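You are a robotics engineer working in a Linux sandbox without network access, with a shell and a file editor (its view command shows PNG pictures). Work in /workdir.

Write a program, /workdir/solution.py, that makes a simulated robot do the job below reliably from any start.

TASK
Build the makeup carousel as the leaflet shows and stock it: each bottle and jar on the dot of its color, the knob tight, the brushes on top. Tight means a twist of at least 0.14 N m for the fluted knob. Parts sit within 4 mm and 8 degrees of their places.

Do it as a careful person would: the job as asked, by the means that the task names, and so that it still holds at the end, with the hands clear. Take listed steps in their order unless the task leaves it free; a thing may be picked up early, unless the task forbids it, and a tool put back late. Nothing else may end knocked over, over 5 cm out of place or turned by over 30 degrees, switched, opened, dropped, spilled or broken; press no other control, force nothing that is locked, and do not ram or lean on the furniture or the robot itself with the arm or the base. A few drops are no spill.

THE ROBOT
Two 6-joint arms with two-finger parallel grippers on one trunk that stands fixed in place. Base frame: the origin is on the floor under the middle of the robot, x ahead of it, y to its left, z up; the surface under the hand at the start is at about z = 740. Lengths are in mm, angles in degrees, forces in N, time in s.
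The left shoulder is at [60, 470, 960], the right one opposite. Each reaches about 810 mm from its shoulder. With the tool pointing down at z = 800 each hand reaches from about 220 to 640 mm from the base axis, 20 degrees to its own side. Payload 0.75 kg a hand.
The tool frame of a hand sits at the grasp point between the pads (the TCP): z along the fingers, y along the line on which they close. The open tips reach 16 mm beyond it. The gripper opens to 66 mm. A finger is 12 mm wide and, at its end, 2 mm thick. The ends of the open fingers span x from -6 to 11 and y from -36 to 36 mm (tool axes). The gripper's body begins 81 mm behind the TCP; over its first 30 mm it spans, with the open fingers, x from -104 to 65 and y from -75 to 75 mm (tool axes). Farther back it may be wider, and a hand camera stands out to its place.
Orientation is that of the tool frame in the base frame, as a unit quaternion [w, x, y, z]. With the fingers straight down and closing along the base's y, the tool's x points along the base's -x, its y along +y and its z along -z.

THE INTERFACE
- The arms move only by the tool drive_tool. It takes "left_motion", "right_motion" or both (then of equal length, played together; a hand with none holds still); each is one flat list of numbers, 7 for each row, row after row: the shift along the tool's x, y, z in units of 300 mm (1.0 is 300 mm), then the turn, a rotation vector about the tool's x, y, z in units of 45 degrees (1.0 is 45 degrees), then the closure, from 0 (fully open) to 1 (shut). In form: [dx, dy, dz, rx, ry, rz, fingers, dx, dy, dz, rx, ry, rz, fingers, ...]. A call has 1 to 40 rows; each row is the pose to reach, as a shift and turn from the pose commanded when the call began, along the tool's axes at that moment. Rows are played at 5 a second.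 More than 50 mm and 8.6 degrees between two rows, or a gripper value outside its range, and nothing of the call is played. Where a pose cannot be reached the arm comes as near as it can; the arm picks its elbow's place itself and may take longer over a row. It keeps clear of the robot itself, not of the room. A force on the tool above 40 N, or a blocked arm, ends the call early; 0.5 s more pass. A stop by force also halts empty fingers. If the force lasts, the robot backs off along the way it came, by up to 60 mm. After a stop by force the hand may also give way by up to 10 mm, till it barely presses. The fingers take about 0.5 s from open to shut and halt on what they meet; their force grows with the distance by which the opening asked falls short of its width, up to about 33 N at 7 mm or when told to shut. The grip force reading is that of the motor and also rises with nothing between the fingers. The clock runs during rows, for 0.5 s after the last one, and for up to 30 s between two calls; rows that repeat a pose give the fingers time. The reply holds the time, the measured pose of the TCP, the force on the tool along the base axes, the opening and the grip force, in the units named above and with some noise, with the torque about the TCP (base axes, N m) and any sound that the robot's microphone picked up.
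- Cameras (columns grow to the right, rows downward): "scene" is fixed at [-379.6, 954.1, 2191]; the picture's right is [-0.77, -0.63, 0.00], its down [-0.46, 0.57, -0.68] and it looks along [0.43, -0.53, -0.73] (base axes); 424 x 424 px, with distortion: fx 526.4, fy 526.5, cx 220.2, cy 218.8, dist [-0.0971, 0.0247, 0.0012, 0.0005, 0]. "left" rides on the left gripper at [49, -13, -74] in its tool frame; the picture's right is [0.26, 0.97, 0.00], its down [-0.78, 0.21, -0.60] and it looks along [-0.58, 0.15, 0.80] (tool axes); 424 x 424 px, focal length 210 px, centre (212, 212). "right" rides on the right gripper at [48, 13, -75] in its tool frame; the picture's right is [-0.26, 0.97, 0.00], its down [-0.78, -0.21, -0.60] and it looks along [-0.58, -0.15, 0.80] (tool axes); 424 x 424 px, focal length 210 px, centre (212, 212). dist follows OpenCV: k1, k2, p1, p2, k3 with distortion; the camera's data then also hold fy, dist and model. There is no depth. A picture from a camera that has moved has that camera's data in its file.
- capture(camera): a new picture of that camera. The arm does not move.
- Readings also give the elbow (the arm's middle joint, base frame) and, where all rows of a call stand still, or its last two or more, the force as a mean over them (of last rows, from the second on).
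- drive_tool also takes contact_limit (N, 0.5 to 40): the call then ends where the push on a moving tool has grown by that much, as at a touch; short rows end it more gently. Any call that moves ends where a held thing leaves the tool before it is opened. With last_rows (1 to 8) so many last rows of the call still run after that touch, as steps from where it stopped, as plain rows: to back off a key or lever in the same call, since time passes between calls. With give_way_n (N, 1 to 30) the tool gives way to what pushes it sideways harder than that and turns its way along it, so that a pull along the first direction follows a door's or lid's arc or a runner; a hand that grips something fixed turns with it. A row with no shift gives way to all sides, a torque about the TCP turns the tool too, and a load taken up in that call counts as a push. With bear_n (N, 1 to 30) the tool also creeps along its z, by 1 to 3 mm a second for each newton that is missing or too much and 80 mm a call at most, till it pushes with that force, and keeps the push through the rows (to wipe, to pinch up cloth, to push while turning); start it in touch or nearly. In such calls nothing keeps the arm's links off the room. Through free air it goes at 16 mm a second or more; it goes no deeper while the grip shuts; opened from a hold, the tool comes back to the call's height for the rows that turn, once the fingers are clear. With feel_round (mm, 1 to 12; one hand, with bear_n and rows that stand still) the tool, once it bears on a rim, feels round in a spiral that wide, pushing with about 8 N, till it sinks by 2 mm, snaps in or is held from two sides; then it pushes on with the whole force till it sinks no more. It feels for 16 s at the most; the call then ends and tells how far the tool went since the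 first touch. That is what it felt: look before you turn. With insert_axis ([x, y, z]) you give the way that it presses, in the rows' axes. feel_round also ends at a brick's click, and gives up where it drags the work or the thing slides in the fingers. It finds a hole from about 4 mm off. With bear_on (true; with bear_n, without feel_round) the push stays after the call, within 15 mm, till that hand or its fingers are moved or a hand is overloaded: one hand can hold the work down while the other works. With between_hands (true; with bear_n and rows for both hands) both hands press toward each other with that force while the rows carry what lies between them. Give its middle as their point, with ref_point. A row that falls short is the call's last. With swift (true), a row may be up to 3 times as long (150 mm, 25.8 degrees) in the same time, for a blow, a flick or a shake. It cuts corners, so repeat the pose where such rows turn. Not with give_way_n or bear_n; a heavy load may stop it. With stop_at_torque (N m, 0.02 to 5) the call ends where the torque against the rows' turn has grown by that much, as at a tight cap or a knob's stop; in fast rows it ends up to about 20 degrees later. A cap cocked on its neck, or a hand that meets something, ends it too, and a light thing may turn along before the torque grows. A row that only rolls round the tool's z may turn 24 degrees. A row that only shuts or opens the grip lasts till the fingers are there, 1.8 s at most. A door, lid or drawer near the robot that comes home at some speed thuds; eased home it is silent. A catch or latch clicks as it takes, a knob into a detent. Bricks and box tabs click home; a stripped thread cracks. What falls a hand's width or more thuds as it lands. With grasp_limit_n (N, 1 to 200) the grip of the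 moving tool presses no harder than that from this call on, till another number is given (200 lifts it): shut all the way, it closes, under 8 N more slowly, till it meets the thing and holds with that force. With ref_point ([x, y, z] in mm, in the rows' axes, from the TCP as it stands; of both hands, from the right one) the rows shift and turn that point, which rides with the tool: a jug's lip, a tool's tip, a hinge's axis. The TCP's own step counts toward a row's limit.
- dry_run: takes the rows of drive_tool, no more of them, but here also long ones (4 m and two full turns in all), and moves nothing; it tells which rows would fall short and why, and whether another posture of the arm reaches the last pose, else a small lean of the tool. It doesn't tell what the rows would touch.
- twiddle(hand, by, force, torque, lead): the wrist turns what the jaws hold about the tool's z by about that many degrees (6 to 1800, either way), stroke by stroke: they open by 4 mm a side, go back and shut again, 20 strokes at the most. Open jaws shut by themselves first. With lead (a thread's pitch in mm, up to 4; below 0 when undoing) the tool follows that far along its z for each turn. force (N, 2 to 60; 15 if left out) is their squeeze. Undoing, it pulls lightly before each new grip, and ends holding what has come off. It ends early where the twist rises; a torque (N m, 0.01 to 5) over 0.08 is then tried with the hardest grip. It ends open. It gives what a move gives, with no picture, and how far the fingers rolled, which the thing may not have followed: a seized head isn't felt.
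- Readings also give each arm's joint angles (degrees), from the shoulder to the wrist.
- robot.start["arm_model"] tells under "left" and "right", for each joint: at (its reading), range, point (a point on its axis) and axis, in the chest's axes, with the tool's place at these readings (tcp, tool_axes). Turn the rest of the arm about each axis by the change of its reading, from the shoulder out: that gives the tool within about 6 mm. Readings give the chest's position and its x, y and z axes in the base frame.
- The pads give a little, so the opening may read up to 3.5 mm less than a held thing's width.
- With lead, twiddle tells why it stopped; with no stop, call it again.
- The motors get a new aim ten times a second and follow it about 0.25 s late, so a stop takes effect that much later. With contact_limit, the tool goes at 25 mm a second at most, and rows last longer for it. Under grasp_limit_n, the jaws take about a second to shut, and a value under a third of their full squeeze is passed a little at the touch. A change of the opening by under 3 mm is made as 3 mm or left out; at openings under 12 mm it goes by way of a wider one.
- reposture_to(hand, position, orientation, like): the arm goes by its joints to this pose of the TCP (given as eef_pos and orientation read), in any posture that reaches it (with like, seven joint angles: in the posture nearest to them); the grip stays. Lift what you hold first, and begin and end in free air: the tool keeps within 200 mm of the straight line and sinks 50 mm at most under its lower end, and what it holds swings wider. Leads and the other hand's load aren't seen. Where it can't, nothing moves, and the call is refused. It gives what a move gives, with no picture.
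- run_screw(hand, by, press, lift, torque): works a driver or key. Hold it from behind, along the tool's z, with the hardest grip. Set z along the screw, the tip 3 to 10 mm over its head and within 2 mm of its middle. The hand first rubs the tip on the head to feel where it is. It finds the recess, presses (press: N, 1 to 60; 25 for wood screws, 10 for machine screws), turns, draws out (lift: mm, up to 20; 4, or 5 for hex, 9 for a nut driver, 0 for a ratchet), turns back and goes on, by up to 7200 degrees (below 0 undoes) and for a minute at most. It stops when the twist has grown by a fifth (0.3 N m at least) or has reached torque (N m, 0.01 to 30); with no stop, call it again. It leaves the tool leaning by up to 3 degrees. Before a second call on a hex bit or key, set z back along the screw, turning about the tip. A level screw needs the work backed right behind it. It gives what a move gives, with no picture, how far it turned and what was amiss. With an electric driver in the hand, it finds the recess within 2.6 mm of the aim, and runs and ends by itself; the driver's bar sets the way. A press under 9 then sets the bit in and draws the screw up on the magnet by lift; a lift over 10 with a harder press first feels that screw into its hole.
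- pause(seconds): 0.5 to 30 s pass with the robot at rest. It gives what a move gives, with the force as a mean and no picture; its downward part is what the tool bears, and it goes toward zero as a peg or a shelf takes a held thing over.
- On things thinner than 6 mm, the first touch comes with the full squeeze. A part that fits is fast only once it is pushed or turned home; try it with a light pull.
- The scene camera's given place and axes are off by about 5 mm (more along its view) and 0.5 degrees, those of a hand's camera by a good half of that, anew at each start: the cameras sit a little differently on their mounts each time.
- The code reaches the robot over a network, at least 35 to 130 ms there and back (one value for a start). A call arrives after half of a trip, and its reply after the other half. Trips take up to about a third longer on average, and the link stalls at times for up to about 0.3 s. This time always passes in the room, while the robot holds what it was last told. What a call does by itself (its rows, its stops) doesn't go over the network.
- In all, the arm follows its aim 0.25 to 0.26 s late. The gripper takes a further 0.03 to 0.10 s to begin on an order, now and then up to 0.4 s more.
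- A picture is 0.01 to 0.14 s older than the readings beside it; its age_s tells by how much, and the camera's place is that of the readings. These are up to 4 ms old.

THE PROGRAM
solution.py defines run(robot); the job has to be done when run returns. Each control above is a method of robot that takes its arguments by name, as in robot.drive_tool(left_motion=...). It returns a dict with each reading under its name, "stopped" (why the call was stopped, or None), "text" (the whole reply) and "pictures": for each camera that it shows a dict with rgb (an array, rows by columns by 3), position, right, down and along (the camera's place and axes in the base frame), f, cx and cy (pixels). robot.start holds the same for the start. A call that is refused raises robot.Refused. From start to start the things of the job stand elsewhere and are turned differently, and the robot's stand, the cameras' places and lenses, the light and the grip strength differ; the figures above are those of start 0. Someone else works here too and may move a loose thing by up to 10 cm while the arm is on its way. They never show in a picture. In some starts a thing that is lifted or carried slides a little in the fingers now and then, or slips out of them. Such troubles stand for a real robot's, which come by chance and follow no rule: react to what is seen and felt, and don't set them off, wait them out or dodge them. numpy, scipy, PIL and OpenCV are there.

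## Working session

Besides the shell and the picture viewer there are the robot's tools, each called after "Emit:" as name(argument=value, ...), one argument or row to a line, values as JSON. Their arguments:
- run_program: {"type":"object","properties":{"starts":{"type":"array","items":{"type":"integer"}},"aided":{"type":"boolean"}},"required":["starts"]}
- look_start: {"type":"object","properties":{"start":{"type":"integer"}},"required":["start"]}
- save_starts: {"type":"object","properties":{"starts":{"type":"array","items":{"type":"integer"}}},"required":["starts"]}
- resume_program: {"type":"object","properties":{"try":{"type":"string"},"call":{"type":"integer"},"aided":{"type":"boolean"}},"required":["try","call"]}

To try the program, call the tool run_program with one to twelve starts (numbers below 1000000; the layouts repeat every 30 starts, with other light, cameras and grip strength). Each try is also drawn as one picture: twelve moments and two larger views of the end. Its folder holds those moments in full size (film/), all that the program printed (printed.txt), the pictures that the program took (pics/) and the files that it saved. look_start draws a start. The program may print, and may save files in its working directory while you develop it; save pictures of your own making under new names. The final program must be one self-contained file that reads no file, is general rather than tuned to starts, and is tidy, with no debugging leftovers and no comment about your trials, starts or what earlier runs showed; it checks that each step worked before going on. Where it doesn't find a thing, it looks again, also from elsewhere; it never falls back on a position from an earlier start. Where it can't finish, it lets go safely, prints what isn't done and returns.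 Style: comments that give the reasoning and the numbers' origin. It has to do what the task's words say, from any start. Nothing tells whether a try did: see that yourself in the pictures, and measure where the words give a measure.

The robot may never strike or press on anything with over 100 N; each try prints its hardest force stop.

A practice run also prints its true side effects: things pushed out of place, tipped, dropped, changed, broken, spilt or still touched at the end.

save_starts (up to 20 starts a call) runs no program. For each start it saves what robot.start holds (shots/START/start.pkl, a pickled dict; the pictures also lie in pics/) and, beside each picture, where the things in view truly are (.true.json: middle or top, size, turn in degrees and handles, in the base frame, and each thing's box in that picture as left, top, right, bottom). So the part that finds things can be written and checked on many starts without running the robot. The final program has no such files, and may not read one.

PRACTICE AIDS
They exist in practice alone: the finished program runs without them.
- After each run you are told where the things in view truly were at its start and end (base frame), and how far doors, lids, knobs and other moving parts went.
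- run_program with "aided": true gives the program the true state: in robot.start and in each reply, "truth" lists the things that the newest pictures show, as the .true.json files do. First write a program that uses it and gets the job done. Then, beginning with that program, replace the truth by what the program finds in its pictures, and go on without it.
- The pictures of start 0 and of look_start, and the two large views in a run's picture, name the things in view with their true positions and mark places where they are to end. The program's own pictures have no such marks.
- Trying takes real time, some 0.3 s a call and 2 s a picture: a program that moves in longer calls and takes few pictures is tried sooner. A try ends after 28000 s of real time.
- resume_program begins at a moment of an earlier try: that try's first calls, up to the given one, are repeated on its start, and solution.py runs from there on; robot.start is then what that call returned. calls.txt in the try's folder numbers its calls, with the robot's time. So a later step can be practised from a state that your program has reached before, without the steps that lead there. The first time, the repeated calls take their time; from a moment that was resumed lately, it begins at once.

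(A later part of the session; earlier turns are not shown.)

```bash
cd /workdir; cat src/k_hands.py; cat dev/full.py dev/spy.py tools/build.py tools/jumps.py tools/lib.py
```

```text
# ------------------------------------------------------------------------------ handling

def rest_pose(side):
    return leaning((300, -470 * MIRROR[side], 1080), 0, 0)


# The right hand's views for the survey (x, y, z, yaw, tilt), mirrored for the left one. They
# cover the table between them, and differ in every joint, which the calibration needs.
VIEWS = ((260, -440, 1030, 15, -10), (420, -480, 1090, 105, -20), (480, -500, 1090, 90, -10),
         (400, -500, 1040, -30, 0), (360, -380, 1060, 15, -20), (340, -260, 1030, 15, -20),
         (460, -180, 1060, -60, -10), (360, -60, 1000, 60, -10), (260, -100, 1030, 30, -10))


class Hands:
    """Looks for things, picks them up and sets them down."""

    def __init__(self, robot):
        self.world = World()
        self.arms = [Arm(robot, "left"), Arm(robot, "right")]
        self.planner = Planner(self.world, self.arms)

    def tour(self, arm):
        """Pictures of an arm's half of the table, taken from high above anything on it."""
        s, pictures = MIRROR[arm.side], []
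        for x, y, z, yaw, tilt in VIEWS:
            arm.track(swing(arm.q, arm.reading_for(leaning((x, y * s, z), yaw * s, tilt))))
            pictures.append(arm.look())
        arm.track(swing(arm.q, arm.reading_for(rest_pose(arm.side))))
        return pictures

    def survey(self):
        """Calibrates both arms and finds the kit. Returns the pictures."""
        for arm in self.arms:
            arm.track(swing(arm.q, arm.reading_for(rest_pose(arm.side))))
        tours = [self.tour(arm) for arm in self.arms]
        own_fingers = [finger_sighting(tour, OPEN) for tour in tours]
        adjust(own_fingers, {})
        pictures = tours[0] + tours[1]
        for p in pictures:
            p.cover_fingers(OPEN)
        sightings, places = colour_sightings(pictures)
        adjust(own_fingers + sightings, places)
        missing = self.world.search(KIT, pictures)
        if missing:
            raise Trouble("not found: " + ", ".join(kind.name for kind in missing))
        self.world.refine(pictures, own_fingers)
        self.world.table = Table(pictures, self.world.things)
        self.world.unpack_rack()
        return pictures

    def park(self, arm):
        if norm(arm.T[:2, 3] - rest_pose(arm.side)[:2, 3]) > 40:
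            arm.track(self.planner.route(arm, rest_pose(arm.side)))

    def travel(self, arm, T):
        for other in self.arms:
            if other is not arm and other.closure < 1:
                self.park(other)
        arm.track(self.planner.route(arm, T))

    def view(self, arm, point, distance, turned=0):
        """A picture of a point from above."""
        offers = []
        for yaw, tilt in itertools.product(range(-180, 180, 30), (-20, -5, 10, 25)):
            T = leaning(point, yaw, tilt)
            # The camera looks at the fingertips, so the point is put a little beyond them.
            T = T @ pose((0.33 * distance - 48, 0, 75 - 0.94 * distance))
            away = abs(wrap(yaw - turned - heading(point[:2] - SHOULDER[arm.side][:2])))
            T = raised(T, max(0, TRAVEL_Z + 20 - T[2, 3]))
            offers.append((strain(arm.calibration.reading_for(T)) + (away / 60) ** 2 + (tilt / 30) ** 2, T))
        cost, T = min(offers, key=lambda offer: offer[0])
        if cost == np.inf:
            T = within_reach(arm.side, leaning((*point[:2], TRAVEL_Z + 110), heading(point[:2] - SHOULDER[arm.side][:2]), 30))
        self.travel(arm, T)
        if not arm.held:
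            arm.open_to(OPEN)
        return arm.look()

    def nearer_arm(self, spot):
        return min(self.arms, key=lambda arm: norm(spot - SHOULDER[arm.side][:2]))

    def spot(self, thing, picture, span=3):
        """Corrects the place of a thing that stands level. Returns whether it was seen."""
        fit = self.world.sight(thing, picture, span, (6, 6, 0.15, 0.1, 0.1, 4))
        if fit.match < 0.7 and thing.kind in (TURNTABLE, DECK):   # these turn at a touch
            before, fits = thing.local, [fit]
            for yaw in np.arange(-12, 13, 2.0):
                thing.local = before @ upright(0, 0, 0, yaw)
                fits.append(self.world.sight(thing, picture, span, (6, 6, 0.15, 0.1, 0.1, 4)))
            thing.local, fit = before, max(fits, key=evidence)
        T = picture.camera @ fit.T
        self.log("spot", thing.name, offset(thing.T, T)[[0, 1, 2, 5]], round(fit.match, 2), round(fit.visible, 2))
        if fit.match > 0.6:
            thing.put(upright(*T[:2, 3], thing.T[2, 3], yaw_of(T)), thing.parent)
        return fit.match > 0.6

    def find_again(self, thing):
        """Looks for a loose thing round its last place, and then all over the table."""
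        arm, last, pictures = self.nearer_arm(thing.spot), np.array([*thing.spot, TABLE_Z]), []
        for turned in (0, 90, -90):
            pictures.append(self.view(arm, last, 330, turned))
            if self.world.locate(thing, pictures):
                break
        else:
            for arm in self.arms:
                self.park(arm)
            pictures = self.tour(self.arms[0]) + self.tour(self.arms[1])
            if not self.world.locate(thing, pictures):
                raise Trouble("the %s is not to be found" % thing.name)
        self.spot(thing, self.world.best_views(thing, pictures)[0], thing.kind.doubt)
        self.log("found", thing.name, thing.spot, len(pictures))

    def pick(self, thing, plan):
        arm, grip = plan.arm, thing.kind.grip
        depth = thing.kind.height - grip.points[0][2] + 9   # of the fingertips under its top
        T = thing.T @ plan.grasp
        self.travel(arm, T @ pose((0, 0, max(depth + 50, TRAVEL_Z - T[2, 3] + 17) / T[2, 2])))
        arm.open_to(OPEN)
        for span, height in ((8, depth + 12), (5, depth + 3)):
            # Seen edge on, a divider hardly shows its place. Its rack does.
            if not self.spot(thing.parent if thing.kind is DIVIDER else thing, arm.look(), span):
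                raise Trouble("the %s is not where it was" % thing.name)
            if span == 5:
                arm.open_to(plan.opening)
            arm.line(raised(thing.T @ plan.grasp, height), 15)
        T = thing.T @ plan.grasp
        arm.line(T, 8)
        arm.settle(T, PAD, (1.2, 1.2, 1.3, 2, 2, 2), 4)
        arm.shut()
        self.log("grip", arm.gap, offset(T, arm.T))
        if not max(grip.width - 4, 1.2) < arm.gap < grip.width + 2:
            raise Trouble("the fingers missed the " + thing.name)
        # The fingers have centred it between them, and squared it up if it has flat sides.
        miss = carry(inverse(arm.T) @ thing.T @ plan.grasp, PAD) - PAD
        thing.parent, thing.local = arm, pose(miss * (1, 0, 1)) @ inverse(plan.grasp)
        arm.held = thing

    def see_held(self, arm, picture):
        """Corrects how the load lies in the fingers. Returns by how much (mm) its foot was off."""
        thing, shape = arm.held, arm.held.kind.shape
        back, about = inverse(arm.calibration.mount()), inverse(thing.local) @ pose(PAD)
        expected = back @ thing.local
        fit = picture.fit(shape, expected, firmness((0.7, 0.4, 0.3, 0.5, 1.5, 1.5), about), reaches=(6, 4, 3, 2, 1.5, 1.5))
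        self.log("held", offset(expected @ about, fit.T @ about), round(fit.match, 2), round(fit.visible, 2))
        if fit.match < 0.72:
            # Between flat pads it can slide two ways and swing about the line on which they close.
            slides = [expected @ about @ nudge((x, 0, z, 0, swung, 0)) @ inverse(about) for x, z, swung in
                      itertools.product(range(-9, 10, 3), range(-6, 19, 3), range(-24, 25, 4))]
            ranked = sorted(picture.search(shape, slides, 3), key=lambda result: -result[0])
            loose = firmness((4, 0.5, 4, 1, 5, 3), about)
            best = max((picture.fit(shape, T, loose) for _, T in ranked[:6]), key=evidence)
            self.log("slid?", offset(expected @ about, best.T @ about), round(best.match, 2), round(best.visible, 2))
            fit = best if evidence(best) > 1.2 * evidence(fit) else fit
        if fit.match < 0.45:
            raise Trouble("the %s does not lie in the fingers as it should" % thing.name)
        thing.local = inverse(back) @ fit.T
        return norm(offset(expected, fit.T)[:3])

    def at(self, arm, seat, height):
        """The tool's pose that holds its load so far above a seat."""
        return raised(seat.T @ inverse(arm.held.local), height)

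    def height(self, arm, seat):
        return arm.held.T[2, 3] - seat.T[2, 3]

    def bring(self, arm, seat):
        """Brings the load over a seat and looks at both. Returns the seat, turned to suit the arm."""
        for _ in range(3):
            turned = self.planner.best_turn(arm, seat)
            self.travel(arm, self.at(arm, turned, seat.entry + 25))
            picture = arm.look()
            if self.see_held(arm, picture) < 6:
                break
        if seat.guide:
            self.spot(seat.guide, picture, 4)
        return turned

    def enter(self, arm, seat):
        """Gets the load started in its seat. The joints scatter by about as much as the seats
        forgive, so it may land on the rim: then it is lifted and tried again, a little aside."""
        thing = arm.held
        lead = (-44, 0, 0) if thing.kind is DIVIDER else (0, 0, 0)   # the part of it that enters
        # A push outside the glide ring rocks the turntable by up to 3 degrees, and the rim with it.
        lever = norm(carry(seat.T, lead)[:2] - self.world.one(FOOT).spot)
        rim = seat.entry - np.radians(3) * lever * (lever > RING.radius)
        for attempt in range(24):
            # The golden angle spreads the later tries evenly, up to 3 mm from the aim.
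            aside = turn(2, 137.5 * attempt)[:, 0] * 0.65 * np.sqrt(max(attempt - 2, 0))
            over = shifted(self.at(arm, seat, seat.entry + 3), aside)
            arm.line(over, 8)
            arm.settle(over, carry(thing.local, lead), (0.8, 0.8, 2, 1.5, 1.5, 2), 3)
            arm.line(raised(over, rim - seat.entry - 9), 4, free=False)
            picture = arm.look()
            self.see_held(arm, picture)
            self.spot(seat.guide, picture, 2)
            self.log("peck", offset(seat.T, thing.T), arm.reply[arm.side + "_force"])
            if self.height(arm, seat) < rim - 3:
                return
        raise Trouble("the %s does not go into its place" % thing.name)

    def lower(self, arm, seat):
        """Lowers the load until the seat bears it, or it sticks. Returns how high it still is."""
        stuck = 0
        while stuck < 4:
            goal = max(self.height(arm, seat) - 18, -2 - stuck)
            arm.line(self.at(arm, seat, goal), 6, free=False)
            height = self.height(arm, seat)
            self.log("lowered", round(goal), offset(seat.T, arm.held.T), arm.reply[arm.side + "_force"])
            if height < 1.5:
                break
            if height > goal + 3:
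                stuck += 1
                arm.line(self.at(arm, seat, height + 2), 6, free=False)
        return height

    def release(self, arm, seat):
        thing = arm.held
        T, arm.held = thing.T, None
        if seat.host is None:
            thing.put(upright(*T[:2, 3], TABLE_Z, yaw_of(T)))
        else:
            thing.put(seat.T, seat.host)
        arm.open_to(thing.kind.grip.width + 9)
        arm.line(raised(arm.T, thing.kind.height - thing.kind.grip.points[0][2] + 30), 12)

    def set_down(self, arm, seat):
        seat = self.bring(arm, seat)
        arm.line(self.at(arm, seat, 6), 10)
        self.lower(arm, seat)
        self.release(arm, seat)
def run(robot):
    robot=Spy(robot);states={};t0=time.time();count=collections.Counter()
    Hands.log=lambda s,*a:print(robot.n,*a)
    def mark(s,k): count[k]+=1;k+=str(count[k]);states[k]=(robot.n,save_state(s,robot));print('MARK',k,robot.n,round(time.time()-t0))
    Hands.mark=mark
    def text(r): return [l for l in r['text'].split('\n') if not l.startswith(('left','right','time','chest'))]
    def seen(s,arm): print(text(arm.reply));robot.capture(camera='scene');s.mark('drop')
    Hands.seen=seen
    h=Job(robot)
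    try: h.build()
    finally:
        mark(h,'end');robot.dump(states=states)
import pickle, time, io, os, sys
np.set_printoptions(linewidth=200,suppress=True,precision=2)
class Spy:
    def __init__(s,robot):
        s._r=robot;s.start=robot.start;s.Refused=robot.Refused;s.log=[('start',{},robot.start)];s.base=0
    def __getattr__(s,name):
        f=getattr(s._r,name)
        def call(**kw):
            r=f(**kw);s.log.append((name,kw,r));return r
        return call
    @property
    def n(s): return s.base+len(s.log)-1
    def dump(s,**extra): pickle.dump(dict(log=s.log,base=s.base,**extra),open('log.pkl','wb'))
def _kinds():
    return {('%s%d'%(k.name,k is EMPTY_RACK)):k for k in KIT+[DIVIDER,EMPTY_RACK]}
def save_state(obj,robot):
    class P(pickle.Pickler):
        def persistent_id(s,o):
            if o is robot: return 'robot'
            if isinstance(o,Kind): return '%s%d'%(o.name,o is EMPTY_RACK)
            if isinstance(o,type) and globals().get(o.__name__) is o and o.__module__==Kind.__module__: return 'class '+o.__name__
    f=io.BytesIO();P(f).dump(obj);return f.getvalue()
def load_state(b,robot):
    class U(pickle.Unpickler):
        def persistent_load(s,k): return robot if k=='robot' else globals()[k[6:]] if k.startswith('class ') else _kinds()[k]
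    return U(io.BytesIO(b)).load()
def resume(robot,run,key):
    n,b=pickle.load(open(f'/workdir/runs/{run}/log.pkl','rb'))['states'][key];robot.base=n
    return load_state(b,robot)
import sys,glob
src=''.join(open(f).read() for f in sorted(glob.glob('/workdir/src/*.py')))
for f in sys.argv[1:]: src+='\n\n'+open('/workdir/dev/spy.py').read()+'\n\n'+open(f'/workdir/dev/{f}.py').read()
open('/workdir/solution.py','w').write(src);compile(src,'solution.py','exec');print(len(src.splitlines()),'lines')
"""true moves of things that no shut hand was near"""
import sys,pickle,numpy as np,glob,os
def jumps(run):
    L=pickle.load(open(f'/workdir/runs/{run}/log.pkl','rb'));last=None;prev=None
    for i,(n,kw,r) in enumerate(L['log']):
        if n=='capture' or not r.get('truth') or 'left_eef_pos' not in r: continue
        tr=r['truth']
        if last and [t['name'] for t in tr]==[t['name'] for t in last]:
            for a,b in zip(last,tr):
                d=np.subtract(b['centre'],a['centre']);dy=(b['yaw']-a['yaw']+180)%360-180
                if np.linalg.norm(d)>3 or abs(dy)>5 or abs(b.get('tilt',0)-a.get('tilt',0))>8:
                    near=[min(np.linalg.norm(np.subtract(x[s+'_eef_pos'],t['centre'])) for x,t in((prev,a),(r,b))) for s in('left','right')]
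                    shut=[max(x[s+'_grip_force'] for x in(prev,r))>5 for s in('left','right')]
                    carried=any(s and np.linalg.norm(np.subtract(r[sd+'_eef_pos'],b['centre']))<75 and np.linalg.norm(np.subtract(prev[sd+'_eef_pos'],a['centre']))<75 and abs(np.linalg.norm(np.subtract(r[sd+'_eef_pos'],b['centre']))-np.linalg.norm(np.subtract(prev[sd+'_eef_pos'],a['centre'])))<3 for s,sd in zip(shut,('left','right')))
                    if not carried: print(run,i+L.get('base',0),r['time'],a['name'],a['centre'],d,'yaw',dy,'tilt',b.get('tilt'),'near',np.round(near),shut)
        last,prev=tr,r
for run in sys.argv[1:]:
    if os.path.exists(f'/workdir/runs/{run}/log.pkl'): jumps(run)
import sys,pickle,glob,time,json
sys.path.insert(0,'/workdir/tools')
from mont import mont
exec(compile(''.join(open(f).read() for f in sorted(glob.glob('/workdir/src/*.py'))),'/workdir/v/all.py','exec'))
open('/workdir/v/all.py','w').write(''.join(open(f).read() for f in sorted(glob.glob('/workdir/src/*.py'))))
np.set_printoptions(linewidth=200,suppress=True,precision=2)
def draw(p,items,size=620,box=None,gamma=.8):
    px=np.vstack([p.outline(m[s],T)[0] for sh,T in items for m,s in [p.visible(sh,T)]]+[np.zeros((0,2))])
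    if box is None: c=(px.min(0)+px.max(0))/2;r=(px.max(0)-px.min(0)).max()/2+8
    else: c=np.array(box[:2],float);r=box[2]
    z=size/2/r;M=np.array([[z,0,size/2-z*c[0]],[0,z,size/2-z*c[1]]])
    im=cv2.warpAffine((255*(p.rgb[...,::-1]/255)**gamma).astype('u1'),M,(size,size),flags=cv2.INTER_CUBIC)
    for q in px: cv2.circle(im,tuple(np.rint((q*z+M[:,2])*16).astype(int)),14,(0,0,255),-1,cv2.LINE_AA,4)
    return im
def survey_pictures(L):
    cal={s:Calibration(s) for s in SHOULDER};P=[];S0=[]
    for side in cal:
        S=[s for s in L["shots"] if s[0]==side];d=dict(S[0][3]["pictures"][side]);d["rgb"]=np.mean([s[3]["pictures"][side]["rgb"] for s in S],0)
        f=Picture(d,None,None).fit(fingers_shape(S[0][2]),inverse(camera_mount(side)),firmness(Calibration.SPREAD[12:]),reaches=(24,16,10,6,4,3,2,1.5,1.5))
        S0.append(Sighting(cal[side],S[0][1],None,f))
    adjust(S0,{})
    for side,q,gap,r in L["shots"]:
        p=Picture(r["pictures"][side],cal[side],q);p.cover_fingers(gap);P.append(p)
    return cal,P,S0
def load(run): return dict(pickle.load(open(f'/workdir/runs/{run}/log.pkl','rb')),n=int(run.split('start')[1]))
def truth(L):
    out={}
    for n,kw,r in L['log']:
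        for t in r.get('truth') or []: out[(t['name'],*t['centre'])]=t
    return list(out.values())
exec(open('/workdir/dev/spy.py').read())
def state(run,key): return load_state(load(run)['states'][key][1],None)
def shots(run,h=None):
    """{call number: Picture} with the calibration of the run's last state"""
    L=load(run);h=h or load_state(list(L['states'].values())[-1][1],None);cal={a.side:a.calibration for a in h.arms};out={};last=L['log'][0][2]
    for i,(n,kw,r) in enumerate(L['log']):
        if n=='capture' and kw['camera']!='scene':
            s=kw['camera'];p=Picture(r['pictures'][s],cal[s],read_joints(s,last));p.gap=last[s+'_finger_gap'];p.cover_fingers(p.gap);out[i+L['base']]=p
        elif 'time' in r and 'left_eef_pos' in r: last=r
    return out
def bgr(p): return p.rgb[...,::-1].astype('u1').copy()
```

```bash
cd /workdir; cat src/l_job.py; cat tools/dry.py tools/ed.py
```

```text
# -------------------------------------------------------------------------------- the job

COMFORT = 4.0   # plans that cost more are at the edge of the reach: the thing is moved nearer first
THREAD = 6.3    # how far above the deck the knob rests on the stud before it is turned
STROKE = 150    # how far the wrist rolls each way to turn the knob
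TIGHT = 0.21    # N m: the 0.14 that is asked for, and twice the error of the wrist's measure


class Job(Hands):
    """The steps of the leaflet."""

    def __init__(self, robot):
        super().__init__(robot)
        self.keep_clear = []

    def persist(self, step, thing, *details):
        """Does a step; after a trouble, puts things in order, looks again and tries anew."""
        for attempt in range(5):
            try:
                return step(thing, *details)
            except Trouble as trouble:
                print("%s; trying again" % trouble)
                self.recover(thing)
        raise Trouble("the %s would not go into its place" % thing.name)

    def recover(self, thing):
        for arm in self.arms:
            if arm.grips:
                arm.line(raised(arm.T, 5), 6, free=False)
                self.set_down(arm, self.planner.parking(arm.held, self.keep_clear, arm, arm)[0])
            elif arm.held:
                arm.held.put(upright(*arm.held.spot, TABLE_Z))
                arm.held = None
                self.log("DROPPED", thing.name, arm.T[:3, 3])
                self.seen(arm)
            if arm.closure == 1:
                arm.open_to(max(arm.gap, thing.kind.grip.width) + 12)
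        self.find_again(thing.parent if thing.parent and thing.kind is DIVIDER else thing)

    def stow(self, thing, seat=None, tilts=TILTS):
        """Puts a thing elsewhere on the table; with a seat, where an arm can take it on to that."""
        mover = self.nearer_arm(thing.spot)
        for taker in self.arms[::-1] if seat else [mover]:
            for parking in self.planner.parking(thing, self.keep_clear, mover, taker):
                plan, here = self.planner.plan(thing, parking), thing.T
                thing.put(parking.T)
                onward = plan and (not seat or self.planner.plan(thing, seat, tilts=tilts))
                thing.put(here)
                if onward:
                    self.log("stow", thing.name, plan.arm.side, round(plan.cost, 1), parking.T[:2, 3])
                    self.pick(thing, plan)
                    return self.set_down(plan.arm, parking)
        raise Trouble("there is no place to put the " + thing.name)

    def prepare(self, thing, seat, tilts=TILTS):
        """A plan that takes a thing to a seat, after moving it nearer if need be."""
        plan = self.planner.plan(thing, seat, tilts=tilts)
        if thing.parent is None and (plan is None or plan.cost > COMFORT):
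            self.stow(thing, seat, tilts)
            plan = self.planner.plan(thing, seat, tilts=tilts)
        if plan is None:
            raise Trouble("neither arm can bring the %s to its place" % thing.name)
        self.log("plan", thing.name, plan.arm.side, round(plan.cost, 1), round(180 - lean_of(plan.grasp)))
        return plan

    def place_foot(self, foot):
        """Clears a site that both arms reach well, and carries the foot there."""
        spot, self.keep_clear, blockers = self.planner.site()
        for thing in blockers:
            self.persist(self.stow, thing)
        if norm(spot - foot.spot) > 1:
            # It weighs as much as an arm can carry, so it is lifted no more than it has to be.
            seat = Seat(None, upright(*spot, TABLE_Z))
            plan = self.planner.plan(foot, seat, lift=20)
            if plan is None:
                raise Trouble("neither arm can move the foot")
            arm = plan.arm
            self.pick(foot, plan)
            seat = self.planner.best_turn(arm, seat, lift=20)
            arm.line(raised(arm.T, 22), 6, free=False)
            arm.line(self.at(arm, seat, 18), 15)
            self.lower(arm, seat)
            self.release(arm, seat)
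            self.spot(foot, arm.look(), 6)
        self.keep_clear = [(foot.spot, TURNTABLE.radius + 25)]

    def fit(self, thing, seat):
        plan = self.prepare(thing, seat)
        arm, guide = plan.arm, seat.guide
        if guide.kind is FOOT:   # the load will hide it
            if not self.spot(guide, self.view(arm, guide.T[:3, 3], 260), 8):
                self.find_again(guide)
        self.pick(thing, plan)
        seat = self.bring(arm, seat)
        self.enter(arm, seat)
        # What sticks in the last part of the way drops home as the fingers open.
        if self.lower(arm, seat) > 12:
            raise Trouble("the %s sticks" % thing.name)
        self.release(arm, seat)
        self.check_seated(arm, thing, seat)

    def check_seated(self, arm, thing, seat):
        picture = arm.look()
        self.spot(seat.guide, picture)
        fit = self.world.sight(thing, picture, 2, (0.7, 0.7, 4, 0.7, 0.7, 2))
        self.log("after", offset(seat.T, picture.camera @ fit.T), round(fit.match, 2), round(fit.visible, 2))

    def fit_all(self, things, seats):
        """Fills seats with things that are all alike."""
        things, seats = list(things), list(seats)
        while things:
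            plans = [[self.planner.plan(thing, seat) for seat in seats] for thing in things]
            costs = np.array([[plan.cost if plan else 100 for plan in row] for row in plans])
            # Of the best pairing, the hardest pair goes first, while there is the most room.
            i, j = max(zip(*linear_sum_assignment(costs)), key=lambda pair: costs[pair] % 100)
            thing = things.pop(i)
            self.persist(self.fit, thing, seats.pop(j))
            self.mark(thing.name)

    def pockets(self, pictures):
        """The pocket for each kind of bottle and jar, by the colour of its dot."""
        tints, seats = self.world.dot_colours(pictures), {}
        turntable = self.world.one(TURNTABLE)
        self.log("dots", np.array([t if t is not None else np.zeros(3) for t in tints]).ravel())

        def mismatch(kind, i):
            return 0 if tints[i] is None else norm((tints[i] - PAINTS[kind.shape.solids[0][0]]) * (1, 1, 0.5)) ** 2

        for kinds in (JARS, LACQUERS, [PERFUME], FOUNDATIONS):
            fitting = [i for i, (_, name) in enumerate(POCKETS) if kinds[0].name.endswith(name)]
            order = min(itertools.permutations(fitting), key=lambda order: sum(map(mismatch, kinds, order)))
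            for kind, i in zip(kinds, order):
                seats[kind] = Seat(turntable, upright(*POCKETS[i][0], FLOOR), kind.period, POCKET_TOP - FLOOR, turntable)
            self.log("order", order)
        return seats

    @contextlib.contextmanager
    def braced(self, arm):
        """An arm pinches a divider meanwhile, so that the carousel cannot turn."""
        _, divider, grasp = self.planner.brace(arm)
        self.travel(arm, divider.T @ grasp @ pose((0, 0, -70)))
        arm.open_to(OPEN)
        self.spot(self.world.one(TURNTABLE), arm.look())
        arm.open_to(BRACE_GAP)
        arm.line(divider.T @ grasp @ pose((0, 0, -25)), 10)
        arm.line(divider.T @ grasp, 6)
        arm.settle(divider.T @ grasp, PAD, (2, 2, 3, 3, 3, 3), 2)
        arm.shut()
        try:
            self.log("brace", arm.gap, 180 - lean_of(grasp))
            if not 1.2 < arm.gap < 6:
                raise Trouble("the fingers missed the divider")
            yield
        finally:
            arm.open_to(BRACE_GAP)
            arm.line(arm.T @ pose((0, 0, -70)), 10)

    def knob_height(self, knob, picture):
        """Sees how far above the deck the knob is on its stud."""
        deck, fits = knob.parent, []
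        self.spot(deck, picture)
        for height in (0, 3, THREAD):
            knob.local = upright(0, 0, DECK_FLOOR + height)
            fits.append(self.world.sight(knob, picture, 0, (0.5, 0.5, 2, 0.5, 0.5, 5)))
        fit = max(fits, key=evidence)
        knob.local = upright(0, 0, (picture.camera @ fit.T)[2, 3] - deck.T[2, 3])
        self.log("knob", round(knob.local[2, 3] - DECK_FLOOR, 1), round(fit.match, 2))
        if fit.match < 0.5:
            raise Trouble("the knob is not on its stud")
        return knob.local[2, 3] - DECK_FLOOR

    def stroke(self, arm):
        """Turns the knob as far as the wrist goes. Returns whether it has become tight."""
        # A grip of 12 N slips at about 0.25 N m, so a long step cannot strip the thread.
        arm.shut(12)
        while arm.aim[5] < STROKE - 1:
            twist = arm.roll(min(arm.aim[5] + 60, STROKE))
            self.log("twist", round(arm.aim[5]), round(twist, 2), arm.reply[arm.side + "_torque"][2])
            if twist > 0.1:   # running free, it takes less
                arm.shut()
                twists = [0]
                # Once it bears on the deck, the twist grows by 0.01 N m a degree.
                while arm.aim[5] < STROKE + 10 and (len(twists) < 5 or max(twists[-3:]) > 0.09):
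                    twists.append(arm.roll(arm.aim[5] + 4))
                    self.log("fine", round(arm.aim[5]), round(twists[-1], 2), arm.reply[arm.side + "_torque"][2])
                    if min(twists[-2:]) > TIGHT:
                        return True
                arm.shut(12)
        return False

    def tighten(self, knob):
        helper, arm = self.arms

        def on_knob(above):
            q = arm.reading_for(leaning(carry(knob.T, UP * (KNOB.grip.points[0][2] + PAD[2] + above)), 0, 0))
            return arm.calibration.tool(np.r_[q[:5], -STROKE])

        self.park(arm)
        with self.braced(helper):
            self.travel(arm, on_knob(45))
            arm.open_to(KNOB.grip.width + 18)
            try:
                self.knob_height(knob, arm.look())
                arm.line(on_knob(0), 8)
                for _ in range(14):   # twice as many strokes as the thread is long
                    arm.settle(on_knob(0), PAD * (0, 0, 1), (1.7, 1.7, 3, 1.5, 1.5, 10), 3)
                    tight = self.stroke(arm)
                    arm.roll(arm.q[5])
                    arm.open_to(KNOB.grip.width + 14)
                    arm.roll(-STROKE)
                    if self.knob_height(knob, arm.look()) < 2.5 and tight:
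                        return
                raise Trouble("the knob does not get tight")
            finally:
                arm.open_to(KNOB.grip.width + 14)
                arm.line(raised(arm.T, 45), 12)
                self.park(arm)

    def build(self):
        pictures = self.survey()
        self.mark("survey")
        one, every = self.world.one, self.world.all
        foot, turntable, column, deck = one(FOOT), one(TURNTABLE), one(COLUMN), one(DECK)
        pockets = self.pockets(pictures)
        self.persist(self.place_foot, foot)
        self.mark("foot")
        self.fit_all(every(RING), [Seat(foot, upright(0, 0, 14), 0, 37, foot)])
        # Turned so that the left hand can later hold a divider with an easy wrist.
        yaw = heading(SHOULDER["left"][:2] - foot.spot) - 52 - yaw_of(foot.T)
        self.fit_all([turntable], [Seat(foot, upright(0, 0, 26, yaw), 90, 25, foot)])
        for kind, seat in pockets.items():
            self.fit_all(every(kind), [seat])
        self.fit_all([column], [Seat(turntable, upright(0, 0, FLOOR), 90, 32, turntable)])
        self.fit_all(every(DIVIDER), [Seat(turntable, upright(0, 0, 0, yaw) @ upright(60.5, 0, FLOOR), 360, 100, turntable)
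                                      for yaw in range(0, 360, 90)])
        self.fit_all([deck], [Seat(column, upright(0, 0, 102), 90, 5, turntable)])
        self.fit_all(every(KNOB), [Seat(deck, upright(0, 0, DECK_FLOOR + THREAD), 0, 7.2, deck)])
        self.tighten(one(KNOB))
        self.mark("tight")
        self.fit_all(every(BRUSH), [Seat(deck, upright(*at, DECK_FLOOR), 0, 13, deck) for at in CUPS])
        for arm in self.arms:
            self.park(arm)
"""whole job, planning only, on the true layouts"""
from t10 import *
import traceback
class Robot:
    Refused=KeyError
class DryArm(Arm):
    def __init__(s,side):
        s.side=side;s.calibration=Calibration(side);s.held=None;s.gap=66;s.q=solve_joints(side,rest_pose(side));s.closure=0;s.aim=s.q;s.bias=np.zeros(6)
        s.reply=collections.defaultdict(int);s.width=4
    def track(s,readings,free=True):
        for q in readings:
            assert np.isfinite(q).all()
            if q[2]<8 or q[1]>69 or abs(q[5])>173 or q[4]>124 or q[4]<8 or abs(q[3])>130: s.job.warn.add('limit %s %s'%(s.job.now,q.round()//10*10))
        if np.abs(np.diff([s.q]+list(readings),axis=0)).max()>25: s.job.warn.add('jump '+s.job.now)
        s.q=readings[-1];s.job.rows+=len(readings)
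    def open_to(s,gap): s.closure=1-min(gap,OPEN)/OPEN;s.gap=gap if gap else s.width-1
    def shut(s,f=0): s.open_to(0)
    def roll(s,a): pass
    def look(s): return None
    def take_aim(s): pass
class Dry(Job):
    def __init__(s,n):
        s.world,_,_=fake(n);s.arms=[DryArm('left'),DryArm('right')];s.planner=Planner(s.world,s.arms);s.keep_clear=[];s.out=[];s.warn=set();s.rows=0;s.now=''
        for a in s.arms: a.job=s
        w=s.world;rs=np.random.RandomState(n)
        for k in [KNOB]+[BRUSH]*(4-len(w.all(BRUSH))):
            t=Thing(k,upright(400,0,740));sp,room=s.planner.free_spots(t);ok=(sp[:,0]<600)&(np.abs(sp[:,1])<520)&(sp[:,1]>0 if k is BRUSH else True)
            t.put(upright(*sp[ok][rs.randint(ok.sum())],740));w.things.append(t)
    def survey(s): return []
    def mark(s,k): pass
    def log(s,*a):
        if a[0] in('plan','stow'): s.out.append('%s%s:%s%.0f'%('>'*(a[0]=='stow'),a[1].split()[-1][:3],a[2][0],a[3]))
    def spot(s,*a): return True
    def see_held(s,*a): return 0
    def pick(s,thing,plan): s.now=thing.name;plan.arm.width=thing.kind.grip.width;super().pick(thing,plan)
    def release(s,arm,seat): super().release(arm,seat);arm.width=4
    def lower(s,arm,seat): arm.line(s.at(arm,seat,0));return 0
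    def recover(s,thing): raise
    def check_seated(s,*a): pass
    def knob_height(s,*a): return 0
    def stroke(s,arm): return True
if __name__=='__main__':
    for n in map(int,sys.argv[1:]):
        t0=time.time();j=Dry(n);err=''
        try: j.build()
        except Trouble as e: err='TROUBLE %s %s %s'%(j.now,e,[f.name for f in traceback.extract_tb(e.__traceback__)][2:])
        except Exception: err=traceback.format_exc()[-600:]
        f=j.world.one(FOOT).spot;print(n,[round(norm(f-SHOULDER[s][:2])) for s in SHOULDER],*j.out,j.rows,round(time.time()-t0),sorted(j.warn)[:3] or '',err,flush=True)
def edit(p,*pairs):
    p='/workdir/'+p;s=open(p).read()
    for a,b in pairs:
        assert a in s,(p,a)
        s=s.replace(a,b)
    open(p,'w').write(s)
def between(p,a,b,new):
    p='/workdir/'+p;s=open(p).read();i=s.index(a);j=s.index(b,i+1) if b else len(s);open(p,'w').write(s[:i]+new+s[j:])
```

Emit:
run_program(
  starts=[0,1,2],
  aided=true,
)

```text
start 0: the program crashed; ended at 282 s after 130 calls; force stops 2, the hardest at 40 N; side effects: car foot is still touched; picture: runs/028_start0/film.png
truly, at the start (base frame, mm): carousel foot middle [556.0, -73.0, 766.0], turned -91.0 degrees; glide ring middle [406.0, -239.0, 746.0], turned -111.0 degrees; big turntable middle [445.0, 191.0, 759.0], turned -89.0 degrees; nail lacquer middle [319.0, -371.0, 777.0], turned -127.0 degrees; nail lacquer middle [334.0, -449.0, 777.0], turned 37.0 degrees; balm jar middle [421.0, -139.0, 760.0], turned 176.0 degrees; balm jar middle [526.0, -587.0, 760.0], turned 145.0 degrees; foundation bottle middle [298.0, -202.0, 781.0], turned 89.0 degrees; foundation bottle middle [244.0, -381.0, 781.0], turned -79.0 degrees; perfume bottle middle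 [356.0, -519.0, 779.0], turned -39.0 degrees; grooved column middle [286.0, -44.0, 801.0], turned -9.0 degrees; divider middle [491.0, -403.0, 794.0], turned 0.0 degrees; divider middle [491.0, -431.0, 794.0], turned 180.0 degrees; divider middle [491.0, -459.0, 794.0], turned 0.0 degrees; divider middle [491.0, -487.0, 794.0], turned 180.0 degrees; top deck middle [555.0, -294.0, 750.0], turned 174.0 degrees
truly, at the end (base frame, mm): carousel foot middle [629.0, -538.0, 772.0], turned -156.0 degrees; glide ring middle [406.0, -239.0, 746.0], turned -111.0 degrees; big turntable middle [445.0, 191.0, 759.0], turned -89.0 degrees; nail lacquer middle [319.0, -371.0, 777.0], turned -127.0 degrees; nail lacquer middle [334.0, -449.0, 777.0], turned 37.0 degrees; balm jar middle [426.0, -626.0, 760.0], turned 173.0 degrees; balm jar middle [526.0, -587.0, 760.0], turned 145.0 degrees; foundation bottle middle [298.0, -202.0, 781.0], turned 89.0 degrees; foundation bottle middle [244.0, -381.0, 781.0], turned -79.0 degrees; perfume bottle middle [356.0, -519.0, 779.0], turned -39.0 degrees; grooved column middle [292.0, -623.0, 801.0], turned 150.0 degrees; divider middle [491.0, -403.0, 794.0], turned 0.0 degrees; divider middle [491.0, -431.0, 794.0], turned 180.0 degrees; divider middle [491.0, -459.0, 794.0], turned 0.0 degrees; divider middle [491.0, -487.0, 794.0], turned 180.0 degrees; top deck middle [555.0, -294.0, 750.0], turned 174.0 degrees
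 knob right 0.1 [ 265. -280.]
94 spot knob [-0.48  0.71 -0.01 -0.  ] 0.88 0.56
96 spot knob [ 0.52 -0.4  -0.07 -0.08] 0.89 0.57
102 grip 28.6 [ 1.23  0.6  -0.05  0.22  0.53  0.27]
106 held [ 0.39  0.09  0.23  0.23 -1.08 -0.39] 0.96 0.43
108 lowered -2 [ 1.37 -0.24 -0.3   0.03 -0.27 -0.1 ] [0.4, -0.3, 10.1]
114 spot foot [ 1.54 -0.56 -0.06 -0.  ] 0.91 0.85
116 spot foot [ 0.65  0.06 -0.04 -0.  ] 0.84 0.54
120 grip 15.4 [ 0.02  0.23  0.68 -0.28  0.03  0.33]
the right arm was stopped; trying again
128 held [-0.32  0.28  0.12 -0.1  -0.61  0.35] 0.32 0.38
128 slid? [-6.4  -0.15 -3.67 -0.34 -0.63  0.42] 0.7 0.38
MARK end1 130 223
Traceback (most recent call last):
  File "solution.py", line 1808, in persist
    return step(thing, *details)
  File "solution.py", line 1869, in place_foot
    arm.line(self.at(arm, seat, 18), 15)
    ~~~~~~~~^^^^^^^^^^^^^^^^^^^^^^^^^^^^
  File "solution.py", line 916, in line
    self.track(self.straight(self.T, T, step), free)
    ~~~~~~~~~~^^^^^^^^^^^^^^^^^^^^^^^^^^^^^^^^^^^^^^
  File "solution.py", line 905, in track
    raise Trouble("the %s arm was stopped" % self.side)
<run_path>.Trouble: the right arm was stopped

During handling of the above exception, another exception occurred:

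Traceback (most recent call last):
  File "solution.py", line 2073, in run
    try: h.build()
         ~~~~~~~^^
  File "solution.py", line 2013, in build
    self.persist(self.place_foot, foot)
    ~~~~~~~~~~~~^^^^^^^^^^^^^^^^^^^^^^^
  File "solution.py", line 1811, in persist
    self.recover(thing)
    ~~~~~~~~~~~~^^^^^^^
  File "solution.py", line 1818, in recover
    self.set_down(arm, self.planner.parking(arm.held, self.keep_clear, arm, arm)[0])
    ~~~~~~~~~~~~~^^^^^^^^^^^^^^^^^^^^^^^^^^^^^^^^^^^^^^^^^^^^^^^^^^^^^^^^^^^^^^^^^^^
  File "solution.py", line 1783, in set_down
    seat = self.bring(arm, seat)
  File "solution.py", line 1726, in bring
    self.travel(arm, self.at(arm, turned, seat.entry + 25))
    ~~~~~~~~~~~^^^^^^^^^^^^^^^^^^^^^^^^^^^^^^^^^^^^^^^^^^^^
  File "solution.py", line 1615, in travel
    arm.track(self.planner.route(arm, T))
    ~~~~~~~~~^^^^^^^^^^^^^^^^^^^^^^^^^^^^
  File "solution.py", line 905, in track
    raise Trouble("the %s arm was stopped" % self.side)
<run_path>.Trouble: the right arm was stopped

start 1: the program crashed; ended at 727 s after 346 calls; force stops 0; side effects: none; picture: runs/028_start1/film.png
truly, at the start (base frame, mm): carousel foot middle [383.0, 127.0, 766.0], turned -95.0 degrees; glide ring middle [528.0, 137.0, 746.0], turned 106.0 degrees; big turntable middle [410.0, 494.0, 759.0], turned 88.0 degrees; nail lacquer middle [311.0, -6.0, 777.0], turned 97.0 degrees; nail lacquer middle [276.0, -254.0, 777.0], turned -105.0 degrees; balm jar middle [237.0, 240.0, 760.0], turned -63.0 degrees; balm jar middle [304.0, -84.0, 760.0], turned -146.0 degrees; foundation bottle middle [212.0, -78.0, 781.0], turned 70.0 degrees; foundation bottle middle [205.0, -319.0, 781.0], turned -30.0 degrees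; perfume bottle middle [325.0, -192.0, 779.0], turned 133.0 degrees; grooved column middle [509.0, 251.0, 801.0], turned 171.0 degrees; divider middle [460.0, -234.0, 794.0], turned -25.0 degrees; divider middle [449.0, -259.0, 794.0], turned 155.0 degrees; divider middle [437.0, -285.0, 794.0], turned -25.0 degrees; divider middle [425.0, -310.0, 794.0], turned 155.0 degrees; top deck middle [563.0, -79.0, 750.0], turned 139.0 degrees
truly, at the end (base frame, mm): carousel foot middle [360.0, -26.0, 766.0], turned 152.0 degrees; glide ring middle [360.0, -26.0, 760.0], turned 74.0 degrees; big turntable middle [425.0, 493.0, 759.0], turned 74.0 degrees; nail lacquer middle [375.0, 296.0, 777.0], turned 83.0 degrees; nail lacquer middle [276.0, -254.0, 777.0], turned -105.0 degrees; balm jar middle [237.0, 240.0, 760.0], turned -63.0 degrees; balm jar middle [318.0, -387.0, 760.0], turned -55.0 degrees; foundation bottle middle [212.0, -78.0, 781.0], turned 70.0 degrees; foundation bottle middle [205.0, -319.0, 781.0], turned -30.0 degrees; perfume bottle middle [325.0, -192.0, 779.0], turned 133.0 degrees; grooved column middle [509.0, 251.0, 801.0], turned 171.0 degrees; divider middle [460.0, -234.0, 794.0], turned -25.0 degrees; divider middle [449.0, -259.0, 794.0], turned 155.0 degrees; divider middle [437.0, -285.0, 794.0], turned -25.0 degrees; divider middle [425.0, -310.0, 794.0], turned 155.0 degrees; top deck middle [563.0, -79.0, 750.0], turned 139.0 degrees
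3 -0.07] [2.7, 1.4, 7.4]
211 spot turntable [-0.24  1.69 -0.28  0.7 ] 0.96 0.91
211 found turntable [414.91 499.42] 2
211 plan turntable left 0.4 10
214 spot foot [-0.25 -0.02 -0.05  0.  ] 0.9 0.79
217 spot turntable [ 0.01 -0.06 -0.22  0.02] 0.95 0.7
219 spot turntable [-0.11 -0.54 -0.05 -0.03] 0.93 0.4
226 grip 23.8 [-0.31 -0.34  0.74 -0.1   0.07  0.23]
no free way for the left arm; trying again
229 held [ 0.38 -0.34  0.14 -0.02 -0.13 -0.08] 0.86 0.17
231 lowered -2 [-0.06 -0.01 -0.48  0.05 -0.04  0.26] [-6.2, -0.3, 7.8]
292 spot turntable [-5.91  0.79 -0.19  1.02] 0.95 0.96
292 found turntable [414.24 500.12] 18
292 plan turntable left 0.4 10
295 spot foot [-0.18  0.23 -0.03 -0.  ] 0.9 0.79
298 spot turntable [ 0.15 -0.26 -0.12  0.02] 0.94 0.68
300 spot turntable [-0.24 -0.47 -0.03 -0.02] 0.93 0.4
308 grip 23.8 [ 0.23 -0.18 -2.09 -0.12  0.07  0.13]
no free way for the left arm; trying again
311 held [ 0.34 -0.35 -0.32 -0.01 -0.14 -0.15] 0.87 0.18
313 lowered -2 [ 0.3  -0.61 -0.43 -0.16 -0.07 -0.14] [-1.0, 1.5, 6.8]
319 spot turntable [ 0.69  1.97 -0.27  0.62] 0.96 0.89
319 found turntable [414.89 500.39] 1
319 plan turntable left 0.4 10
322 spot foot [ 0.33 -0.18 -0.05  0.  ] 0.91 0.79
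325 spot turntable [-0.13 -0.24 -0.34 -0.  ] 0.94 0.7
327 spot turntable [-0.03 -0.19 -0.04 -0.05] 0.93 0.4
335 grip 23.8 [-0.51  0.09  0.76  0.08 -0.04 -0.02]
no free way for the left arm; trying again
338 held [ 0.32 -0.34  0.22 -0.14 -0.08  0.15] 0.84 0.17
340 lowered -2 [ 1.08 -0.21 -0.42 -0.13 -0.05  0.03] [-0.4, 1.7, 7.8]
346 spot turntable [ 0.99  2.45 -0.25  0.7 ] 0.96 0.89
346 found turntable [414.5  500.81] 1
MARK end1 346 611
Traceback (most recent call last):
  File "solution.py", line 2073, in run
    try: h.build()
         ~~~~~~~^^
  File "solution.py", line 2018, in build
    self.fit_all([turntable], [Seat(foot, upright(0, 0, 26, yaw), 90, 25, foot)])
    ~~~~~~~~~~~~^^^^^^^^^^^^^^^^^^^^^^^^^^^^^^^^^^^^^^^^^^^^^^^^^^^^^^^^^^^^^^^^^
  File "solution.py", line 1905, in fit_all
    self.persist(self.fit, thing, seats.pop(j))
    ~~~~~~~~~~~~^^^^^^^^^^^^^^^^^^^^^^^^^^^^^^^
  File "solution.py", line 1812, in persist
    raise Trouble("the %s would not go into its place" % thing.name)
<run_path>.Trouble: the turntable would not go into its place

start 2: the program crashed; ended at 238 s after 119 calls; force stops 2, the hardest at 40 N; side effects: car foot is still touched; picture: runs/028_start2/film.png
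truly, at the start (base frame, mm): carousel foot middle [576.0, 60.0, 766.0], turned -15.0 degrees; glide ring middle [323.0, 60.0, 746.0], turned 86.0 degrees; big turntable middle [503.0, 411.0, 759.0], turned 79.0 degrees; nail lacquer middle [408.0, -98.0, 777.0], turned 52.0 degrees; nail lacquer middle [393.0, -407.0, 777.0], turned -7.0 degrees; balm jar middle [512.0, -84.0, 760.0], turned -22.0 degrees; balm jar middle [451.0, -457.0, 760.0], turned 14.0 degrees; foundation bottle middle [370.0, -326.0, 781.0], turned 89.0 degrees; foundation bottle middle [292.0, -42.0, 781.0], turned 4.0 degrees; perfume bottle middle [645.0, -383.0, 779.0], turned 54.0 degrees; grooved column middle [394.0, 132.0, 801.0], turned -90.0 degrees; divider middle [541.0, -303.0, 794.0], turned 0.0 degrees; divider middle [541.0, -331.0, 794.0], turned 180.0 degrees; divider middle [541.0, -359.0, 794.0], turned 0.0 degrees; divider middle [541.0, -387.0, 794.0], turned 180.0 degrees; top deck middle [674.0, -161.0, 750.0], turned 72.0 degrees
truly, at the end (base frame, mm): carousel foot middle [482.0, 43.0, 766.0], turned 5.0 degrees; big turntable middle [503.0, 411.0, 759.0], turned 79.0 degrees; nail lacquer middle [482.0, -193.0, 777.0], turned 65.0 degrees; nail lacquer middle [393.0, -407.0, 777.0], turned -7.0 degrees; balm jar middle [512.0, -84.0, 760.0], turned -22.0 degrees; balm jar middle [451.0, -457.0, 760.0], turned 14.0 degrees; foundation bottle middle [370.0, -326.0, 781.0], turned 89.0 degrees; foundation bottle middle [325.0, -486.0, 781.0], turned 3.0 degrees; perfume bottle middle [645.0, -383.0, 779.0], turned 54.0 degrees; divider middle [541.0, -303.0, 794.0], turned 0.0 degrees; divider middle [541.0, -331.0, 794.0], turned 180.0 degrees; divider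 middle [541.0, -359.0, 794.0], turned 0.0 degrees; divider middle [541.0, -387.0, 794.0], turned 180.0 degrees; top deck middle [674.0, -161.0, 750.0], turned 72.0 degrees; kabuki brush middle [494.0, 222.0, 775.0], turned -9.0 degrees; kabuki brush middle [291.0, 147.0, 775.0], turned 111.0 degrees
3  0.82 -1.38 -0.66] 0.79 0.5
84 lowered -2 [-0.28  2.74 -0.85  0.41 -0.08  0.03] [2.4, 0.4, 3.4]
86 stow glide ring left 0.1 [325. 290.]
90 spot glide ring [-0.43 -0.19 -0.04 -0.02] 0.95 0.73
92 spot glide ring [ 0.3  -0.37  0.15 -0.02] 0.82 0.73
95 grip 53.0 [-1.27  0.43  0.15 -0.19 -0.15 -0.08]
98 held [-0.21 -0.35 -0.23 -0.01 -3.06 -0.21] 0.81 0.63
100 lowered -2 [-1.1  -0.6  -0.4  -0.45  0.18  0.14] [2.5, -1.6, 5.0]
106 spot foot [ 0.66 -0.81  0.25 -0.  ] 0.83 0.83
108 spot foot [ 0.64 -0.91  0.33 -0.02] 0.65 0.52
113 grip 15.5 [ 0.17 -0.01  0.39 -0.   -0.23  0.08]
the left arm was stopped; trying again
MARK end1 119 192
Traceback (most recent call last):
  File "solution.py", line 1808, in persist
    return step(thing, *details)
  File "solution.py", line 1869, in place_foot
    arm.line(self.at(arm, seat, 18), 15)
    ~~~~~~~~^^^^^^^^^^^^^^^^^^^^^^^^^^^^
  File "solution.py", line 916, in line
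    self.track(self.straight(self.T, T, step), free)
    ~~~~~~~~~~^^^^^^^^^^^^^^^^^^^^^^^^^^^^^^^^^^^^^^
  File "solution.py", line 905, in track
    raise Trouble("the %s arm was stopped" % self.side)
<run_path>.Trouble: the left arm was stopped

During handling of the above exception, another exception occurred:

Traceback (most recent call last):
  File "solution.py", line 2073, in run
    try: h.build()
         ~~~~~~~^^
  File "solution.py", line 2013, in build
    self.persist(self.place_foot, foot)
    ~~~~~~~~~~~~^^^^^^^^^^^^^^^^^^^^^^^
  File "solution.py", line 1811, in persist
    self.recover(thing)
    ~~~~~~~~~~~~^^^^^^^
  File "solution.py", line 1818, in recover
    self.set_down(arm, self.planner.parking(arm.held, self.keep_clear, arm, arm)[0])
    ~~~~~~~~~~~~~^^^^^^^^^^^^^^^^^^^^^^^^^^^^^^^^^^^^^^^^^^^^^^^^^^^^^^^^^^^^^^^^^^^
  File "solution.py", line 1783, in set_down
    seat = self.bring(arm, seat)
  File "solution.py", line 1726, in bring
    self.travel(arm, self.at(arm, turned, seat.entry + 25))
    ~~~~~~~~~~~^^^^^^^^^^^^^^^^^^^^^^^^^^^^^^^^^^^^^^^^^^^^
  File "solution.py", line 1615, in travel
    arm.track(self.planner.route(arm, T))
    ~~~~~~~~~^^^^^^^^^^^^^^^^^^^^^^^^^^^^
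  File "solution.py", line 905, in track
    raise Trouble("the %s arm was stopped" % self.side)
<run_path>.Trouble: the left arm was stopped
```

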